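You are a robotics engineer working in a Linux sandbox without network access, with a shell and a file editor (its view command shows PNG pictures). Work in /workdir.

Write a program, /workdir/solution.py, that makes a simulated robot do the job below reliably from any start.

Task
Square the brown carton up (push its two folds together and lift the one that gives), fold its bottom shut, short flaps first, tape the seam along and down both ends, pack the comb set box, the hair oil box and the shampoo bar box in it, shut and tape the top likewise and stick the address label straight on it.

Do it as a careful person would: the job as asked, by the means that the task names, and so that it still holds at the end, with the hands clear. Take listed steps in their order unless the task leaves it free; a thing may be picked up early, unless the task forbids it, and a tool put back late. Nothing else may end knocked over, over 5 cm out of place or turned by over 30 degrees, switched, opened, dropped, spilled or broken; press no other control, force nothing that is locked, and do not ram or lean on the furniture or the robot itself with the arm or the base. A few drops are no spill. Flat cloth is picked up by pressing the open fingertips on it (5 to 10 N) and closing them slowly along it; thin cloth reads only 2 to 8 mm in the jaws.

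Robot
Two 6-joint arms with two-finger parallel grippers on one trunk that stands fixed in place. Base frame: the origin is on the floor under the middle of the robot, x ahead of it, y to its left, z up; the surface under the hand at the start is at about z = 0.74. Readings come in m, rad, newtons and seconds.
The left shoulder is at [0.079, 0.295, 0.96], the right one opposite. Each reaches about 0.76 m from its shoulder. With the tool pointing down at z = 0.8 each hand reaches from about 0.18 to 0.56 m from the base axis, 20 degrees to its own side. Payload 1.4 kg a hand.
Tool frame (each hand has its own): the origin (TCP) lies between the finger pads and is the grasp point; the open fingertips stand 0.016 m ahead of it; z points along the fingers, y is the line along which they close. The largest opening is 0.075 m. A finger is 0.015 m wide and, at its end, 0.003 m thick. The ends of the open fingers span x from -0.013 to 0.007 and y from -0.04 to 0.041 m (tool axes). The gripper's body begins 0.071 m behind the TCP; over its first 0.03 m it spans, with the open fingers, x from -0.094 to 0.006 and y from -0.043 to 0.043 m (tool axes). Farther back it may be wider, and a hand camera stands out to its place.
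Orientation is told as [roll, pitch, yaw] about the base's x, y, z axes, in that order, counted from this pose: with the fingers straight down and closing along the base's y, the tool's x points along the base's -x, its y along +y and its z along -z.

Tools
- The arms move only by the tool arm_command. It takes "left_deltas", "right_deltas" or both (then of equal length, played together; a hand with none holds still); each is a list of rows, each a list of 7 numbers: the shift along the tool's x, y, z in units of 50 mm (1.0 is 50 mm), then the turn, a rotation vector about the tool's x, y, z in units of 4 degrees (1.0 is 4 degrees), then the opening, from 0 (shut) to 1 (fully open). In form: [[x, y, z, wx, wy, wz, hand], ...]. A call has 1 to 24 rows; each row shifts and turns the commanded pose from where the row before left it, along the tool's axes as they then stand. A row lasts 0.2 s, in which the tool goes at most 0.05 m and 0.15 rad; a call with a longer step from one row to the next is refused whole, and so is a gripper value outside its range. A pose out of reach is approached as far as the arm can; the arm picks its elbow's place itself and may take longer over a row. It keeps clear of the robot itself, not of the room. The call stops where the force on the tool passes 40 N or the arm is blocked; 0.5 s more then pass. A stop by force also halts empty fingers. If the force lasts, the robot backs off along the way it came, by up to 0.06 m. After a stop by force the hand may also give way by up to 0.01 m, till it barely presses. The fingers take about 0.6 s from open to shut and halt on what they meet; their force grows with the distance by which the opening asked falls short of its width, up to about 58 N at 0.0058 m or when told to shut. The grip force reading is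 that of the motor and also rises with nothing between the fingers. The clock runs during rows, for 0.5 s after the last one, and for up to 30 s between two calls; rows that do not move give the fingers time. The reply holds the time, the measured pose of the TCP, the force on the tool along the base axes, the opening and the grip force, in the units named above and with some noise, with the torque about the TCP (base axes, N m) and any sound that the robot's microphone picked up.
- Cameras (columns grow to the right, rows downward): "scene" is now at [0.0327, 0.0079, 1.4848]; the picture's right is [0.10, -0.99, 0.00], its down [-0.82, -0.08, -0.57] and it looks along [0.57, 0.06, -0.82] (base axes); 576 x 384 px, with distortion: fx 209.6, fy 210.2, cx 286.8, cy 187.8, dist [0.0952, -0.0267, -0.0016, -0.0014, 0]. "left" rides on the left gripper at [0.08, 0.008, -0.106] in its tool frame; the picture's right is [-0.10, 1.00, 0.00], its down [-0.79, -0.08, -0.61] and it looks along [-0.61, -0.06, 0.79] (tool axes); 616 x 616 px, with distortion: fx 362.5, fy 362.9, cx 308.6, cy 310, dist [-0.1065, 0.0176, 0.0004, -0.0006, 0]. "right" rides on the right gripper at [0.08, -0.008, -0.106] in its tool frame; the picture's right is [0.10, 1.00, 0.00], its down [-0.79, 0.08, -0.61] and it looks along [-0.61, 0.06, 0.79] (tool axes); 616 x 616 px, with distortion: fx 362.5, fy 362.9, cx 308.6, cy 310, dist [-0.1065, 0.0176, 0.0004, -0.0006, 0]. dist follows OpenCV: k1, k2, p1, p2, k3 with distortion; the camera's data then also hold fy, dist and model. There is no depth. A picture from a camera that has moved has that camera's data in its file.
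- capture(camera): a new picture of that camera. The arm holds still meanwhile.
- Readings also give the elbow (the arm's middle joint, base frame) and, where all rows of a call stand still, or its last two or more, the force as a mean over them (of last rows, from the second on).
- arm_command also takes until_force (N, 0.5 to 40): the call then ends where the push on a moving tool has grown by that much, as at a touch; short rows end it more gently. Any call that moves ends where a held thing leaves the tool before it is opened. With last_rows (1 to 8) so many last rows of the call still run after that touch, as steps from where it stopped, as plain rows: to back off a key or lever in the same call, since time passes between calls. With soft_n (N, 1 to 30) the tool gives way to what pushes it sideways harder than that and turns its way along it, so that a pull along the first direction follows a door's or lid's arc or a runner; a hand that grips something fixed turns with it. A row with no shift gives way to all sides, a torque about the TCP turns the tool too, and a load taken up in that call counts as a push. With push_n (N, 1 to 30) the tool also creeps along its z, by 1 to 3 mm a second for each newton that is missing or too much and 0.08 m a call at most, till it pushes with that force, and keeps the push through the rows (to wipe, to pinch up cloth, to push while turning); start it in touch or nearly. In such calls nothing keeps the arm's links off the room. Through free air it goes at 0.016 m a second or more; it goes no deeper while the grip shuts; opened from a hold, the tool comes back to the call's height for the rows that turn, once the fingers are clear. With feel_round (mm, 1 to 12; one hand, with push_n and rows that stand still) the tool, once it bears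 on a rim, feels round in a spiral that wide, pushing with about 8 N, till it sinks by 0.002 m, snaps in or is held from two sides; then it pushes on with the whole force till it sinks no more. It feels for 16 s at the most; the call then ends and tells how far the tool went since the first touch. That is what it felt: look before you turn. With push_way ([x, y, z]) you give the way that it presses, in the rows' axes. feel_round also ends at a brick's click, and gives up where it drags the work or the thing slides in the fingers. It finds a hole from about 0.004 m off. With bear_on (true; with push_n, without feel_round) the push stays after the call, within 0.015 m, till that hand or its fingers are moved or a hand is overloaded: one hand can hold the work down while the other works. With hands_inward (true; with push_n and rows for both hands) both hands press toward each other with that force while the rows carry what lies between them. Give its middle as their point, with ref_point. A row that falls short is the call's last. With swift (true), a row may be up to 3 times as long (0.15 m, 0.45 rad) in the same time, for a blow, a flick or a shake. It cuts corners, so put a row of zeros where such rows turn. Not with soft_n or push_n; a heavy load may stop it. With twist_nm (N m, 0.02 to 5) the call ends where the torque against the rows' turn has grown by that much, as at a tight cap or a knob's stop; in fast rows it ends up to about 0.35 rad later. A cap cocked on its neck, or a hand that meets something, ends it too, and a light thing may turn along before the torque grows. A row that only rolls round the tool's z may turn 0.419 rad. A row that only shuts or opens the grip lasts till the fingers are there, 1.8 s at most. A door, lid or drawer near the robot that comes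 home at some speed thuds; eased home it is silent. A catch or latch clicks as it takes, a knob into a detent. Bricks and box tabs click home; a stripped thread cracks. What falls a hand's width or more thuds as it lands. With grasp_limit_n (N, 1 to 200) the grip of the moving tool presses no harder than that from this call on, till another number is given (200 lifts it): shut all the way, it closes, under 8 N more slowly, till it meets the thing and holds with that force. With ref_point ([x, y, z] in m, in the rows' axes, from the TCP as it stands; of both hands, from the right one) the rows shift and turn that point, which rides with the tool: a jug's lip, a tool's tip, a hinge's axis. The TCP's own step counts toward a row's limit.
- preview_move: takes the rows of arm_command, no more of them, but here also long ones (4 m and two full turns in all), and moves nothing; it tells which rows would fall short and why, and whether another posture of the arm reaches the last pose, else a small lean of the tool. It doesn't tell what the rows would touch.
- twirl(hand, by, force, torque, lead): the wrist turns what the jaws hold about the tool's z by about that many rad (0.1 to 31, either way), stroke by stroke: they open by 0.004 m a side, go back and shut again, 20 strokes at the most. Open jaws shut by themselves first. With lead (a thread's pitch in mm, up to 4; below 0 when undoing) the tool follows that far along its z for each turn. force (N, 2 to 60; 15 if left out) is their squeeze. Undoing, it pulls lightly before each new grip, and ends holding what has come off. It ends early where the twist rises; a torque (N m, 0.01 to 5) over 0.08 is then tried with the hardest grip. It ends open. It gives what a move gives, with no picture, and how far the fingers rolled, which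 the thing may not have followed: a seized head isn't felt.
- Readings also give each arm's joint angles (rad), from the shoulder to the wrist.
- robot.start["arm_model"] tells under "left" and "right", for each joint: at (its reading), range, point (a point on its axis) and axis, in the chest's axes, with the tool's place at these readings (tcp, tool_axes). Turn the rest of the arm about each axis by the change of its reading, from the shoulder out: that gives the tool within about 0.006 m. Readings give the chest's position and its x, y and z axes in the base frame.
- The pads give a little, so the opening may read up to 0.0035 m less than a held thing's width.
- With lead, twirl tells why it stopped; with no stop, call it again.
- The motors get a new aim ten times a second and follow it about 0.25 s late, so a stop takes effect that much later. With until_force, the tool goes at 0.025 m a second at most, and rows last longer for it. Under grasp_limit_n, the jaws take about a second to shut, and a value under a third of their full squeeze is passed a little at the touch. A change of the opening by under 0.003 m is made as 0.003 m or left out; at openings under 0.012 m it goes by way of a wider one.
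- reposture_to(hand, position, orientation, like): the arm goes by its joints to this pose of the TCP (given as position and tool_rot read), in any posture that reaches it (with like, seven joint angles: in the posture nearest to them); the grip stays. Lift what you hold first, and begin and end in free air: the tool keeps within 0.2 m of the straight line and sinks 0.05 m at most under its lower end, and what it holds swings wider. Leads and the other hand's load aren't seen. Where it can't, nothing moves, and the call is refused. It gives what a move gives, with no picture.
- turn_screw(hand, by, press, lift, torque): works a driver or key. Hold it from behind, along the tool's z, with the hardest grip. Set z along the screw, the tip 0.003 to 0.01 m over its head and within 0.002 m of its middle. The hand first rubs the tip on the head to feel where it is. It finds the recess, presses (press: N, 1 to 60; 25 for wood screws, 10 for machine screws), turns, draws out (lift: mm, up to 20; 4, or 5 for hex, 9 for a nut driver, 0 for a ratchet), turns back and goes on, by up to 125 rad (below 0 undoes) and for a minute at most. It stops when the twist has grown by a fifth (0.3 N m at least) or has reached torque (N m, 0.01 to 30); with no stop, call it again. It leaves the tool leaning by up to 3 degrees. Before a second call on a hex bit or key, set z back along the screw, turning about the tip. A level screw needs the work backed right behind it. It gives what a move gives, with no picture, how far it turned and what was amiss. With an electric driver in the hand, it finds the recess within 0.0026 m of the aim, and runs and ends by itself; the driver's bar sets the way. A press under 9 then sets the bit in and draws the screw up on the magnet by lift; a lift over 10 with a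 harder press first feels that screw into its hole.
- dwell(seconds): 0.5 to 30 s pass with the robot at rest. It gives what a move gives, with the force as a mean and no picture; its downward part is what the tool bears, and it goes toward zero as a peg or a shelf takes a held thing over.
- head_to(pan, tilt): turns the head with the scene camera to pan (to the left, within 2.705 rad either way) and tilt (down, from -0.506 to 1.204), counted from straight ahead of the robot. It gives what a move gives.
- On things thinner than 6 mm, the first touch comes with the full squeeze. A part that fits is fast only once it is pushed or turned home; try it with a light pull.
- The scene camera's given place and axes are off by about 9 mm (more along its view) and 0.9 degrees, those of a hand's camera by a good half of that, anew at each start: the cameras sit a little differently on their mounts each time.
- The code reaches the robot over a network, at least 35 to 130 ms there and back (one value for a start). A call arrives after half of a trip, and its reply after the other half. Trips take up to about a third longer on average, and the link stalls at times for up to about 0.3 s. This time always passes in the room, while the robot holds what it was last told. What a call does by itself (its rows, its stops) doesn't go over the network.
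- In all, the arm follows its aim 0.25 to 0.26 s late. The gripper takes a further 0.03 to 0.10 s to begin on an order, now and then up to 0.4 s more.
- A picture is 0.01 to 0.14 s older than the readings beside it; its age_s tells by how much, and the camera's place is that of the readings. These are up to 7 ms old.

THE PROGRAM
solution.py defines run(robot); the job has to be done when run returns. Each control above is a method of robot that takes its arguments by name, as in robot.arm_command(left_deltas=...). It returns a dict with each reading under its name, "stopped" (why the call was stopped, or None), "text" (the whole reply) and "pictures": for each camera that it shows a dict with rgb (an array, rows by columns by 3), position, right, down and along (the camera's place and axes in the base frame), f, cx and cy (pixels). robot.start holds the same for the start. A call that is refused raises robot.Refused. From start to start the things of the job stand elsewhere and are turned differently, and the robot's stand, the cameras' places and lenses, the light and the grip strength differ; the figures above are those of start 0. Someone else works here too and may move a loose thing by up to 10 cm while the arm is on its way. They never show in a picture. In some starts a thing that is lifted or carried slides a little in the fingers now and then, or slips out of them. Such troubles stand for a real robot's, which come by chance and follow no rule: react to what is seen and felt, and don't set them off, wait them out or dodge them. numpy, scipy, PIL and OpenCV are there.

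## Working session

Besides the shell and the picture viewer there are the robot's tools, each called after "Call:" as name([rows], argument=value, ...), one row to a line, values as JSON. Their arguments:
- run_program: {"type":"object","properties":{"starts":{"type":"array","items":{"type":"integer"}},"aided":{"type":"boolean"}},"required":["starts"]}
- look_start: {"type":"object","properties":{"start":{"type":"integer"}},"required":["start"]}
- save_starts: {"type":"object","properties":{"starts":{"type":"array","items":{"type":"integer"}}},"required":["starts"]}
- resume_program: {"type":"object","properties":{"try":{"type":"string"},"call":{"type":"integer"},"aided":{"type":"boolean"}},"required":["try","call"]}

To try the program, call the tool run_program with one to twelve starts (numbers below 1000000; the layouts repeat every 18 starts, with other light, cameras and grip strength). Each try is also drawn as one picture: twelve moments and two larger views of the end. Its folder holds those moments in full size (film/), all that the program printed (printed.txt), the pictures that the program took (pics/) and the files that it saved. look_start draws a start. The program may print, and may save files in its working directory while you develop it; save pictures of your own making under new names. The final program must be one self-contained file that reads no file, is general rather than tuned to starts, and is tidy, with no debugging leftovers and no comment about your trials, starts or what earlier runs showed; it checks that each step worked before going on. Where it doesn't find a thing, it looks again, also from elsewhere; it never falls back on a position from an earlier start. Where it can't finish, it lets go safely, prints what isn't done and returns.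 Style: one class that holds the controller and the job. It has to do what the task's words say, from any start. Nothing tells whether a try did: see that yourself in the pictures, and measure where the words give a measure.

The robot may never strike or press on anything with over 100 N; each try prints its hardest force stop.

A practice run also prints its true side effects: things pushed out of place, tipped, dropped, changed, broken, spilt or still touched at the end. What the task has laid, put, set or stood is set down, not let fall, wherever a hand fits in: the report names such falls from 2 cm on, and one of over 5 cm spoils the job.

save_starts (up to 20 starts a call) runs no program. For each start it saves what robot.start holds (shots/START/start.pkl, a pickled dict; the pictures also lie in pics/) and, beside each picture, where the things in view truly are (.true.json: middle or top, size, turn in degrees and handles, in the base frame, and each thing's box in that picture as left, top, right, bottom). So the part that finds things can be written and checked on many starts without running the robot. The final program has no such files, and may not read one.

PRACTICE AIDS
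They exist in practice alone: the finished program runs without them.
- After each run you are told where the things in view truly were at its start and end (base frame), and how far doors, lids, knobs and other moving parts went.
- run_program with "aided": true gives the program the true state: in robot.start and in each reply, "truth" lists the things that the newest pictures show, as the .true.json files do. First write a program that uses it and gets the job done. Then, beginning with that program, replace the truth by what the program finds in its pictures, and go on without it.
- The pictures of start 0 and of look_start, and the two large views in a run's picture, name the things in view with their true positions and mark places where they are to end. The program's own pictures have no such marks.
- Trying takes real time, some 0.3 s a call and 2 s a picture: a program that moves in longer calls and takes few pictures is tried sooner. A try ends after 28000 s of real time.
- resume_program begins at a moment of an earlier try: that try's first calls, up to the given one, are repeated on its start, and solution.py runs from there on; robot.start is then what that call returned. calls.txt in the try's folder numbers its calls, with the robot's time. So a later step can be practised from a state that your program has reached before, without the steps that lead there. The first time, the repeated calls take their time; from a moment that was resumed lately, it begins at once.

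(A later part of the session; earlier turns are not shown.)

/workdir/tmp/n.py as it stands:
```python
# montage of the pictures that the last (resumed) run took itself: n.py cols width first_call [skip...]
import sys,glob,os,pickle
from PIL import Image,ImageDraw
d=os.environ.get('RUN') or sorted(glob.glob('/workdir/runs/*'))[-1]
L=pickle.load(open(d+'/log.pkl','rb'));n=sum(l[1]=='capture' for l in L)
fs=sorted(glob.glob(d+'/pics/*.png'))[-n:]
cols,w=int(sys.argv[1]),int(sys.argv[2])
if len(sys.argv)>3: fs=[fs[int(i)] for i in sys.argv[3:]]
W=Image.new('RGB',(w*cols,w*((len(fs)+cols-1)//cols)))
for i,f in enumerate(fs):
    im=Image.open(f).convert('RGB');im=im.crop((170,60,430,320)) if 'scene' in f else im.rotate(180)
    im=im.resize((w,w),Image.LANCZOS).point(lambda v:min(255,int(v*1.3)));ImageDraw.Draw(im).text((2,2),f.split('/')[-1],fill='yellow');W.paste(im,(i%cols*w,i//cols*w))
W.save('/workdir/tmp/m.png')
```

Call:
resume_program(try="057_start0", call=204, aided=true)

```text
start 0: the program ran to its end; ended at 354 s after 31 calls; force stops 0; side effects: none; picture: runs/058_start0/film.png
truly, at the start (base frame, m): brown carton middle [0.486, -0.035, 0.742], turned -89.0 degrees; comb set box middle [0.358, 0.193, 0.753], turned -91.0 degrees; brown carton inside top [0.441, -0.036, 0.828], turned -89.0 degrees; hair oil box middle [0.429, 0.188, 0.76], turned -95.0 degrees; shampoo bar box middle [0.516, 0.18, 0.756], turned -90.0 degrees; address label middle [0.606, 0.202, 0.815], turned -81.0 degrees; brown carton left bottom flap middle [0.395, -0.002, 0.749], turned to 0.0 degrees (shut 90.0, open 0.0); brown carton front bottom flap middle [0.392, -0.037, 0.742], turned to 0.0 degrees (shut 90.0, open 0.0); brown carton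 back bottom flap middle [0.396, -0.207, 0.752], turned to 0.0 degrees (shut 90.0, open 0.0); brown carton left wall middle [0.485, 0.0, 0.749], turned to 2.0 degrees (shut 90.0, open 0.0); brown carton back wall middle [0.489, -0.205, 0.752], turned to 178.0 degrees (shut 90.0, open 0.0); label feeder middle [0.632, 0.206, 0.777], turned -81.0 degrees; brown carton left top flap middle [0.575, 0.002, 0.749], turned to 0.0 degrees (shut 90.0, open 0.0); brown carton front top flap middle [0.58, -0.033, 0.742], turned to 0.0 degrees (shut 90.0, open 0.0); brown carton back top flap middle [0.583, -0.203, 0.752], turned to 0.0 degrees (shut 90.0, open 0.0)
truly, at the end (base frame, m): brown carton middle [0.296, -0.096, 0.876], turned -48.0 degrees; comb set box middle [0.358, 0.193, 0.753], turned -91.0 degrees; brown carton inside top [0.361, -0.037, 0.921], turned -48.0 degrees; hair oil box middle [0.429, 0.188, 0.76], turned -95.0 degrees; shampoo bar box middle [0.516, 0.18, 0.756], turned -90.0 degrees; address label middle [0.606, 0.202, 0.815], turned -81.0 degrees; brown carton right wall middle [0.444, -0.129, 0.876], turned to 88.6 degrees (shut 90.0, open 0.0); brown carton right bottom flap middle [0.416, -0.097, 0.916], turned to 99.5 degrees (shut 90.0, open 0.0); brown carton right top flap middle [0.444, -0.129, 0.787], turned to 0.0 degrees (shut 90.0, open 0.0); brown carton back bottom flap middle [0.396, -0.011, 0.927], turned to 90.3 degrees (shut 90.0, open 0.0); brown carton front bottom flap middle [0.328, -0.066, 0.927], turned to 90.5 degrees (shut 90.0, open 0.0); brown carton back wall middle [0.428, 0.018, 0.876], turned to 91.4 degrees (shut 90.0, open 0.0); brown carton left bottom flap middle [0.308, 0.019, 0.917], turned to 97.9 degrees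 (shut 90.0, open 0.0); brown carton front top flap middle [0.297, -0.095, 0.783], turned to 1.4 degrees (shut 90.0, open 0.0); red tape gun middle [0.471, -0.419, 0.769], turned 66.0 degrees; brown carton left wall middle [0.28, 0.052, 0.876], turned to 88.6 degrees (shut 90.0, open 0.0)
truly, parts that move: brown carton left bottom flap turns from 90 (shut) to 0 (open) degrees: 0 at the start, 0 to 98.1 on the way, 97.9 at the end; brown carton front bottom flap turns from 90 (shut) to 0 (open) degrees: 0 at the start, 0 to 90.6 on the way, 90.5 at the end; brown carton back bottom flap turns from 90 (shut) to 0 (open) degrees: 0 at the start, 0 to 90.3 on the way, 90.3 at the end; brown carton left wall turns from 90 (shut) to 0 (open) degrees: 2 at the start, 2 to 88.6 on the way, 88.6 at the end; brown carton back wall turns from 90 (shut) to 0 (open) degrees: 178 at the start, 91.4 to 178 on the way, 91.4 at the end; brown carton left top flap turns from 90 (shut) to 0 (open) degrees: 0 at the start, 0 to 1.1 on the way, 1.1 at the end; brown carton front top flap turns from 90 (shut) to 0 (open) degrees: 0 at the start, 0 to 2.7 on the way, 1.4 at the end; brown carton back top flap turns from 90 (shut) to 0 (open) degrees: 0 at the start, -0.3 to 0.4 on the way, 0.1 at the end
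   #205 heard: rip, rip, rip
   #206 heard: rip
end l [-0. -1. -1.] [  0.    0.4 -11.9] r [-4.  4. -4.] [-1.4  0.7 -4.5]
corner l [-0. -1. -1.] [ -0.    0.3 -12. ] r [ 1.  1. -0.] [0.2 0.2 0.4]
   #208 heard: rip
wall l [-1.  1. -1.] [ -2.7   2.4 -12.5] r [ 4. -8.  2.] [ 4.3 -3.8 -0.7]
   #209 heard: rip
foot l [-1.  1. -1.] [ -2.7   2.4 -12.5] r [ 4. -8.  1.] [ 4.7 -4.  -1.1]
=== MARK foot at call 209
50 l [-2.  1. -1.] [ -2.7   2.4 -12.5] r [ 4. -8.  1.] [ 3.6 -2.4 -1.5]
56 l [-2.  1. -1.] [ -2.7   2.4 -12.5] r [ 5. -8.  3.] [ 3.5 -2.3 -2. ]
   #212 heard: snap
62 l [-2.  1. -1.] [ -2.7   2.4 -12.5] r [ 6. -8.  3.] [ 4.1 -2.  -3. ]
off l [-0. -1. -1.] [ -0.3   0.4 -12.6] r [1. 5. 3.] [-1.9 -0.9  0.7]
=== MARK taped at call 228
```

```bash
cd /workdir && python3 tmp/n.py 3 616
```

```text
(no output)
```

View /workdir/tmp/m.png

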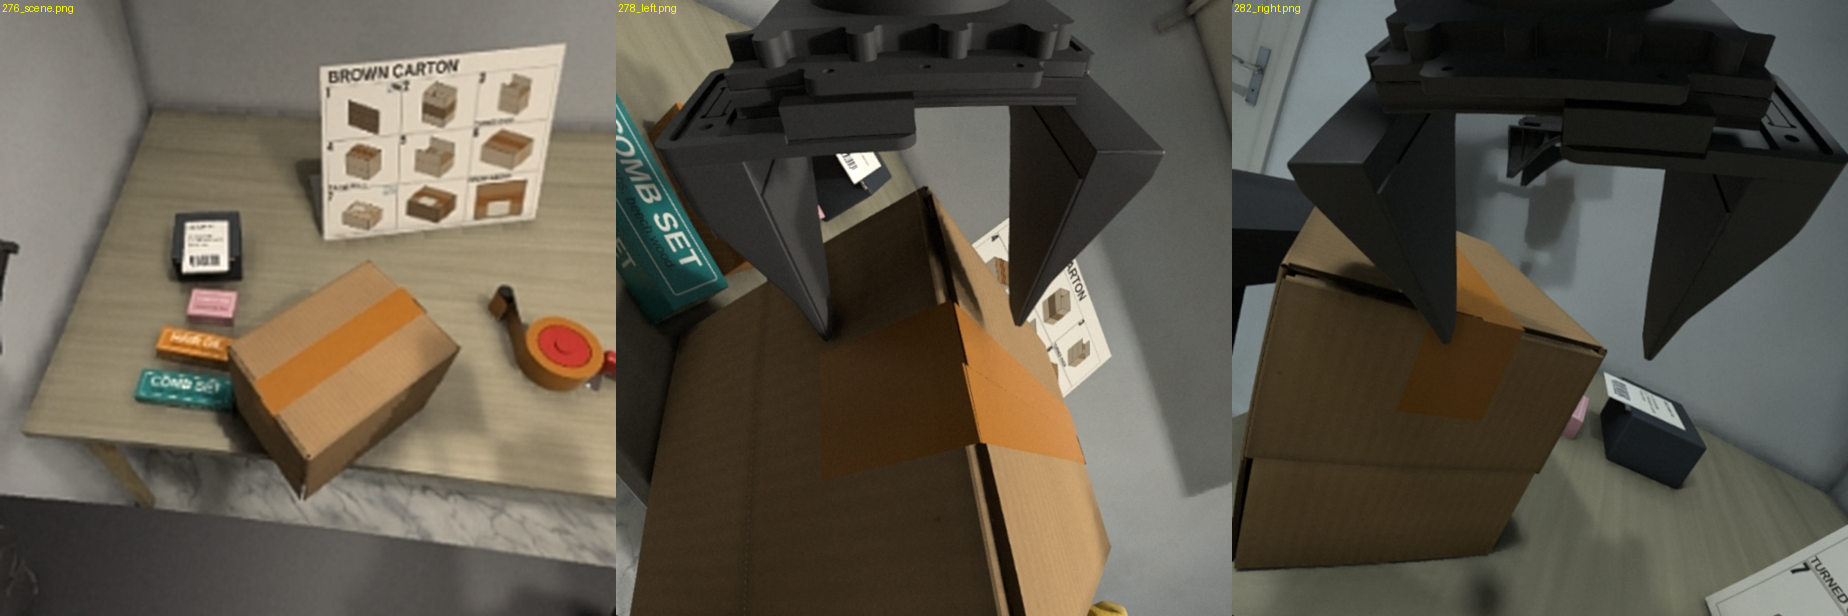

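```bash
cd /workdir && ls && ls src exp tmp
```

```text
b.sh
build.sh
dev.py
exp
lib.py
p.sh
pics
runs
shots
solution.py
src
start0
steps.py
tmp
v.sh
exp:
e1.py
e2.py
e3.py
e4.py
e5.py
e6.py
e7.py
e7b.py
e8.py
e9.py
f1.py
f2.py
f3.py
g1.py
g2.py
g3.py
p1.py
p2.py
s1.py
s2.py
s3.py
t1.py
t2.py
t3.py
t4.py
t5.py
t6.py
t7.py
t8.py
t9.py

src:
00_head.py
10_motion.py
20_calib.py

tmp:
a.png
ba.py
ba_007_start0.pkl
ba_007_start1.pkl
ba_007_start2.pkl
cal1.py
cal2.py
cal_0.pkl
col.py
col0.py
col2.py
col3.py
err_0.pkl
fake.py
fit.py
fit2.py
fit3.py
gun.py
j1.py
kp.py
lay.py
lg.py
lg2.py
m.png
m0.png
m1.png
mont.py
n.py
o1.py
o2.py
off.py
ov.py
r1.py
r2.py
r3.py
r4.py
r5.py
r6.py
show.py
vis.py
w.py
z.py
```

```bash
cd /workdir && cat src/00_head.py src/10_motion.py
```

```text
"""Square up, fold, tape, pack and label a brown carton with two arms."""
import itertools

import numpy as np
import cv2
from scipy.sparse import coo_matrix
from scipy.sparse.csgraph import connected_components
from scipy.spatial.transform import Rotation

HANDS = ("left", "right")
SIDE = {"left": 1.0, "right": -1.0}
TOOL_DOWN = np.diag([-1.0, 1.0, -1.0])
X, Y, Z = np.eye(3)
JOINT_LOW = np.array([-2.583, -1.536, 0.035, -1.536, 0.035, -2.059])
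JOINT_HIGH = np.array([3.019, 2.059, 3.054, 1.536, 3.107, 2.059])
FULL_OPENING = 0.075
TIP = np.array([-0.002, 0.0, 0.016])
JOINT_FLEX = np.array([0, 0.0012, 0, 0.0075, 0.016, 0.016])
JOINT_STIFFNESS = np.array([80.0, 80.0, 80.0, 10.0, 10.0, 10.0])
JOINT_FRICTION = np.array([0.004, 0.010, 0.010, 0.007, 0.007, 0.006])

# Balls (x, y, z, radius) that fill the arm: a finger, from its pad; the hand, in the tool's frame; the wrist motor.
FINGER_BALLS = np.array([(-.002, .003, .011, .005), (-.008, .007, -.008, .008), (-.030, .007, -.016, .007),
                         (-.008, .012, -.032, .012), (-.055, .012, -.038, .011), (-.008, .017, -.058, .016),
                         (-.045, .017, -.060, .018), (-.084, .019, -.062, .017)])
HAND_BALLS = np.array([(-.070, 0, -.100, .030), (-.020, 0, -.100, .030), (-.044, 0, -.125, .036),
                       (-.044, 0, -.170, .034), (.035, 0, -.122, .012), (.083, 0, -.118, .021)])
WRIST_BALLS = np.array([(.040, -.005, .030), (.075, -.010, .028), (.050, .045, .032)])
TRUNK = ((-.07, 0, .43), (.46, .86, .866))


def unit(v):
    v = np.asarray(v, float)
    return v / np.linalg.norm(v)


def rot(axis, degrees):
    return Rotation.from_rotvec(unit(axis) * np.radians(degrees)).as_matrix()


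def pose(position=(0, 0, 0), rotation=np.eye(3)):
    frame = np.eye(4)
    frame[:3, :3] = rotation
    frame[:3, 3] = position
    return frame


def inverse(frame):
    return pose(-frame[:3, :3].T @ frame[:3, 3], frame[:3, :3].T)


def apply(frame, points):
    return np.asarray(points, float) @ frame[:3, :3].T + frame[:3, 3]


def shifted(frame, shift):
    return pose(frame[:3, 3] + np.asarray(shift, float), frame[:3, :3])


def turn_between(a, b):
    """Rotation vector, in the axes of frame a, that turns it into frame b."""
    return Rotation.from_matrix(a[:3, :3].T @ b[:3, :3]).as_rotvec()


def blend(a, b, t):
    turn = Rotation.from_rotvec(turn_between(a, b) * t).as_matrix()
    return pose(a[:3, 3] + t * (b[:3, 3] - a[:3, 3]), a[:3, :3] @ turn)


def tool_axes(fingers, camera_side):
    """Tool rotation with z along `fingers` and x (the camera's side) towards `camera_side`."""
    z = unit(fingers)
    x = unit(np.asarray(camera_side, float) - z * np.dot(z, camera_side))
    return np.column_stack([x, np.cross(z, x), z])


def down(yaw=0.0, lean=0.0):
    """Fingers down, turned by yaw, their tips leaning away from the camera's side by lean (degrees)."""
    return rot(Z, yaw) @ rot(Y, -lean) @ TOOL_DOWN


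def tip_at(point, rotation):
    """Tool pose that puts the fingertips at a point."""
    return pose(np.asarray(point, float) - rotation @ TIP, rotation)


def box_distance(points, frame, size):
    """Distance of points from a box around a frame's origin (negative inside)."""
    beyond = np.abs(apply(inverse(frame), points)) - np.asarray(size) / 2
    return np.linalg.norm(np.maximum(beyond, 0), axis=-1) + np.minimum(beyond.max(axis=-1), 0)


def newton_step(residuals, x, nudge=1e-4):
    """One Gauss-Newton step towards the least squares of a function."""
    here = residuals(x)
    slopes = np.column_stack([(residuals(x + nudge * e) - here) / nudge for e in np.eye(len(x))])
    return -np.linalg.solve(slopes.T @ slopes, slopes.T @ here)


class Failed(Exception):
    """A step of the job could not be done."""


class CartonPacker:
    def __init__(self, robot):
        self.robot = robot
        self.state = robot.start
        self.chest = np.array(self.state["chest position"], float)
        self.command = {h: self.reading(h) for h in HANDS}
        self.aim = dict(self.command)
        self.opening = {h: self.width(h) for h in HANDS}
        self.push = {h: np.zeros(3) for h in HANDS}
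        self.errors = {"left": np.zeros(15), "right": np.zeros(15), "scene": np.zeros(6)}
        self.mount = {h: inverse(self.command[h]) @ self.given_frame(self.state["pictures"][h]) for h in HANDS}
        self.drag = {h: np.zeros(6) for h in HANDS}
        self.working_point = {h: TIP for h in HANDS}
        self.load = {h: (0.0, TIP) for h in HANDS}

    # ------------------------------------------------------------------ kinematics

    def reading(self, hand):
        turn = Rotation.from_euler("xyz", self.state[hand + "_tool_rot"]).as_matrix()
        return pose(self.state[hand + "_position"], turn @ TOOL_DOWN)

    def force(self, hand):
        return np.array(self.state[hand + "_contact_force"], float)

    def width(self, hand):
        return self.state[hand + "_gripper_width"]

    def links(self, hand, q):
        """Tool pose for joint angles, with a point and the axis of every joint."""
        side = SIDE[hand]
        offsets = ((0.06, 0.3 * side, 0), (0.02, 0, 0), (0, 0, 0.264), (-0.06, 0, 0.245), (0, 0, -0.074), (0, 0, 0))
        local_axes = (-side * Z, Y, Y, Y, side * X, side * Z)
        point, turn, points, axes = self.chest, np.eye(3), [], []
        for offset, axis, angle in zip(offsets, local_axes, q - (0, 0, 0, np.pi, np.pi / 2, 0)):
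            point = point + turn @ offset
            points.append(point)
            axes.append(turn @ axis)
            turn = turn @ cv2.Rodrigues(axis * angle)[0]
        turn = turn @ TOOL_DOWN
        return pose(point + turn @ (0.044, 0, 0.1663), turn), np.array(points), np.array(axes)

    def joints_for(self, hand, frame):
        """Joint angles for a tool pose and their least distance from a limit (negative: out of reach)."""
        side = SIDE[hand]
        wrist = apply(frame, (-0.044, 0, -0.1663)) - self.chest - (0.06, 0.3 * side, 0)
        azimuth = np.arctan2(wrist[1], wrist[0])
        c, s = np.cos(azimuth), np.sin(azimuth)
        m = np.array([[c, s, 0], [-s, c, 0], [0, 0, 1]]) @ frame[:3, :3] @ TOOL_DOWN
        pitch = np.pi + np.arctan2(m[0, 2], m[2, 2])
        if pitch > 1.7 * np.pi:
            pitch -= 2 * np.pi
        sway = -np.arcsin(np.clip(m[1, 2], -1, 1))
        roll = np.arctan2(m[1, 0], m[1, 1])
        out = np.hypot(wrist[0], wrist[1]) - 0.02 - 0.074 * np.sin(pitch)
        up = wrist[2] - 0.074 * np.cos(pitch)
        upper, fore = 0.264, np.hypot(0.245, 0.06)
        cosine = (out ** 2 + up ** 2 - upper ** 2 - fore ** 2) / (2 * upper * fore)
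        bend = np.arccos(np.clip(cosine, -1, 1))
        shoulder = np.arctan2(out, up) - np.arctan2(fore * np.sin(bend), upper + fore * np.cos(bend))
        elbow = bend + np.arctan2(0.06, 0.245)
        q = np.array([-side * azimuth, shoulder, elbow, pitch - shoulder - elbow, np.pi / 2 + side * sway, side * roll])
        margin = min(np.min(q - JOINT_LOW), np.min(JOINT_HIGH - q), 4 * (0.985 - cosine))
        return q, margin

    def torques(self, hand, q, *loads):
        """Joint torques from forces, each given with its point of attack in the tool's frame."""
        frame, points, axes = self.links(hand, q)
        return np.sum(axes * sum(np.cross(apply(frame, at) - points, force) for force, at in loads), axis=1)

    def sag(self, hand, q):
        """How far the weight of the hand and its load bends each joint beyond its reading."""
        weight, centre = self.load[hand]
        return JOINT_FLEX * self.torques(hand, q, (-11.0 * Z, (-0.04, 0, -0.13)), (-weight * Z, centre))

    def true_pose(self, hand, q, errors=None):
        errors = self.errors[hand] if errors is None else errors
        return shifted(self.links(hand, q + errors[:6] + self.sag(hand, q))[0], errors[6:9])

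    def motor_angles(self, hand, frame):
        """Joint readings at which the tool truly has this pose."""
        q = self.joints_for(hand, shifted(frame, -self.errors[hand][6:9]))[0]
        return q - self.errors[hand][:6] - self.sag(hand, q)

    def tool(self, hand):
        return self.true_pose(hand, self.joints_for(hand, self.reading(hand))[0])

    def reach(self, hand, frames):
        """The least margin to the joints' limits over these tool poses."""
        worst = np.inf
        for frame in frames:
            q, margin = self.joints_for(hand, shifted(frame, -self.errors[hand][6:9]))
            q = q - self.errors[hand][:6]
            worst = min(worst, margin, np.min(q - JOINT_LOW), np.min(JOINT_HIGH - q))
        return worst

    def balls(self, hand, frame, opening):
        """Centres and radii of balls that fill an arm, from the fingertips to the upper arm."""
        q = self.joints_for(hand, frame)[0]
        _, points, axes = self.links(hand, q)
        finger = FINGER_BALLS + (0, opening / 2, 0, 0)
        on_tool = np.vstack([finger, finger * (1, -1, 1, 1), HAND_BALLS])
        shoulder, elbow, fore, wrist = points[1:5]
        motor = wrist + np.outer(WRIST_BALLS[:, 0], SIDE[hand] * axes[4]) + np.outer(WRIST_BALLS[:, 1], unit(fore - wrist))
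        arm = np.vstack([np.linspace(fore, elbow, 6), np.linspace(elbow, shoulder, 6)[1:4]])
        radii = np.r_[on_tool[:, 3], WRIST_BALLS[:, 2], .042, .032, .03, .032, .04, .045, .04, .04, .04]
        return np.vstack([apply(frame, on_tool[:, :3]), motor, arm]), radii

    def body_gap(self, hand, centres, radii):
        """Clearance of an arm's balls from the trunk, the head's column and the arm's own foot."""
        centres, radii = centres[:26], radii[:26]
        column = np.hypot(centres[:, 0] + 0.04, centres[:, 1]) - 0.025
        from_foot = centres - (0.06, 0.3 * SIDE[hand], 0.965)
        foot = np.linalg.norm(np.c_[from_foot[:, :2], np.maximum(from_foot[:, 2], 0)], axis=1) - 0.055
        return np.min(np.minimum.reduce([box_distance(centres, pose(TRUNK[0]), TRUNK[1]), column, foot]) - radii)

    @staticmethod
    def gap_between(one, other):
        return np.min(np.linalg.norm(one[0][:, None] - other[0], axis=2) - one[1][:, None] - other[1])

    # ------------------------------------------------------------------ motion

    def call(self, name, **arguments):
        reply = getattr(self.robot, name)(**arguments)
        if "time_s" in reply:
            self.state = reply
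        return reply

    def move(self, left=None, right=None, speed=1.0, **options):
        """Lead the hands through waypoints.

        A waypoint is a tool pose, an opening (m), a force for the fingertips to exert (N), or a tuple of these.
        """
        paths = {h: p if isinstance(p, list) else [p] for h, p in zip(HANDS, (left, right)) if p is not None}
        rows = {h: [] for h in paths}
        at = {h: (self.opening[h], self.push[h], self.aim[h]) for h in paths}
        for i in range(max(map(len, paths.values()))):
            goals, count = {h: list(at[h]) for h in paths}, 1
            for h, path in paths.items():
                entry = path[min(i, len(path) - 1)]
                for part in entry if isinstance(entry, tuple) else (entry,):
                    goals[h][np.ndim(part)] = part
                size = max(np.linalg.norm(goals[h][2][:3, 3] - at[h][2][:3, 3]) / 0.035,
                           np.linalg.norm(turn_between(at[h][2], goals[h][2])) / 0.11)
                size += np.linalg.norm(goals[h][1] - at[h][1]) / 6
                count = max(count, int(np.ceil(size / speed - 1e-6)))
            for h in paths:
                for t in np.arange(1, count + 1) / count:
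                    rows[h].append((goals[h][0], at[h][1] + t * (goals[h][1] - at[h][1]), blend(at[h][2], goals[h][2], t)))
            at = goals
        return self.play(rows, **options)

    def play(self, rows, **options):
        """Send rows of (opening, force, pose); returns why the motion was stopped, or None."""
        for first in range(0, len(next(iter(rows.values()))), 24):
            deltas = {}
            for h, listed in rows.items():
                deltas[h + "_deltas"] = []
                before = self.motor_angles(h, self.aim[h])
                for self.opening[h], self.push[h], self.aim[h] in listed[first:first + 24]:
                    q = self.motor_angles(h, self.aim[h])
                    self.drag[h] = np.clip(self.drag[h] + 2 * (q - before), -JOINT_FRICTION, JOINT_FRICTION)
                    deltas[h + "_deltas"].append(self.row(h, q))
                    before = q
            reply = self.call("arm_command", **deltas, **options)
            stopped = reply["stopped"] or ("out of reach" if "out of reach" in reply["text"] else None)
            if stopped:
                for h in HANDS if reply["stopped"] else rows:
                    self.command[h], self.aim[h] = self.reading(h), self.tool(h)
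                    self.drag[h], self.push[h] = np.zeros(6), np.zeros(3)
                return stopped
        return None

    def row(self, hand, q):
        """The row that commands these joint readings, with allowance for friction and for the force to exert."""
        weight, centre = self.load[hand]
        torques = self.torques(hand, q, (self.push[hand], self.working_point[hand]), (weight * Z, centre))
        q = q + self.drag[hand] + torques / JOINT_STIFFNESS
        frame = self.links(hand, np.clip(q, JOINT_LOW + 0.002, JOINT_HIGH - 0.002))[0]
        shift = apply(inverse(self.command[hand]), frame[:3, 3])
        turn = turn_between(self.command[hand], frame)
        part = 1 / max(1.0, np.linalg.norm(shift) / 0.049, np.linalg.norm(turn) / 0.148)
        self.command[hand] = blend(self.command[hand], frame, part)
        opening = np.clip(self.opening[hand] / FULL_OPENING, 0, 1)
        return [float(v) for v in (*(part * shift / 0.05), *(part * np.degrees(turn) / 4), opening)]

    def miss(self, hand):
        """Where the working point is, counted from where it is meant to be."""
        return apply(self.tool(hand), self.working_point[hand]) - apply(self.aim[hand], self.working_point[hand])

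    def settle(self, *hands, tolerance=0.0012):
        """In free air, take up what the joints' friction has left of the last motion."""
        for _ in range(4):
            off = [h for h in hands if np.linalg.norm(self.miss(h)) > tolerance]
            if not off:
                return
            deltas = {}
            for h in off:
                wanted = self.motor_angles(h, self.aim[h])
                lag = wanted - self.joints_for(h, self.reading(h))[0]
                self.drag[h] = np.clip(self.drag[h] + lag, -JOINT_FRICTION - 0.03, JOINT_FRICTION + 0.03)
                deltas[h + "_deltas"] = [self.row(h, wanted)]
            self.call("arm_command", **deltas)
```

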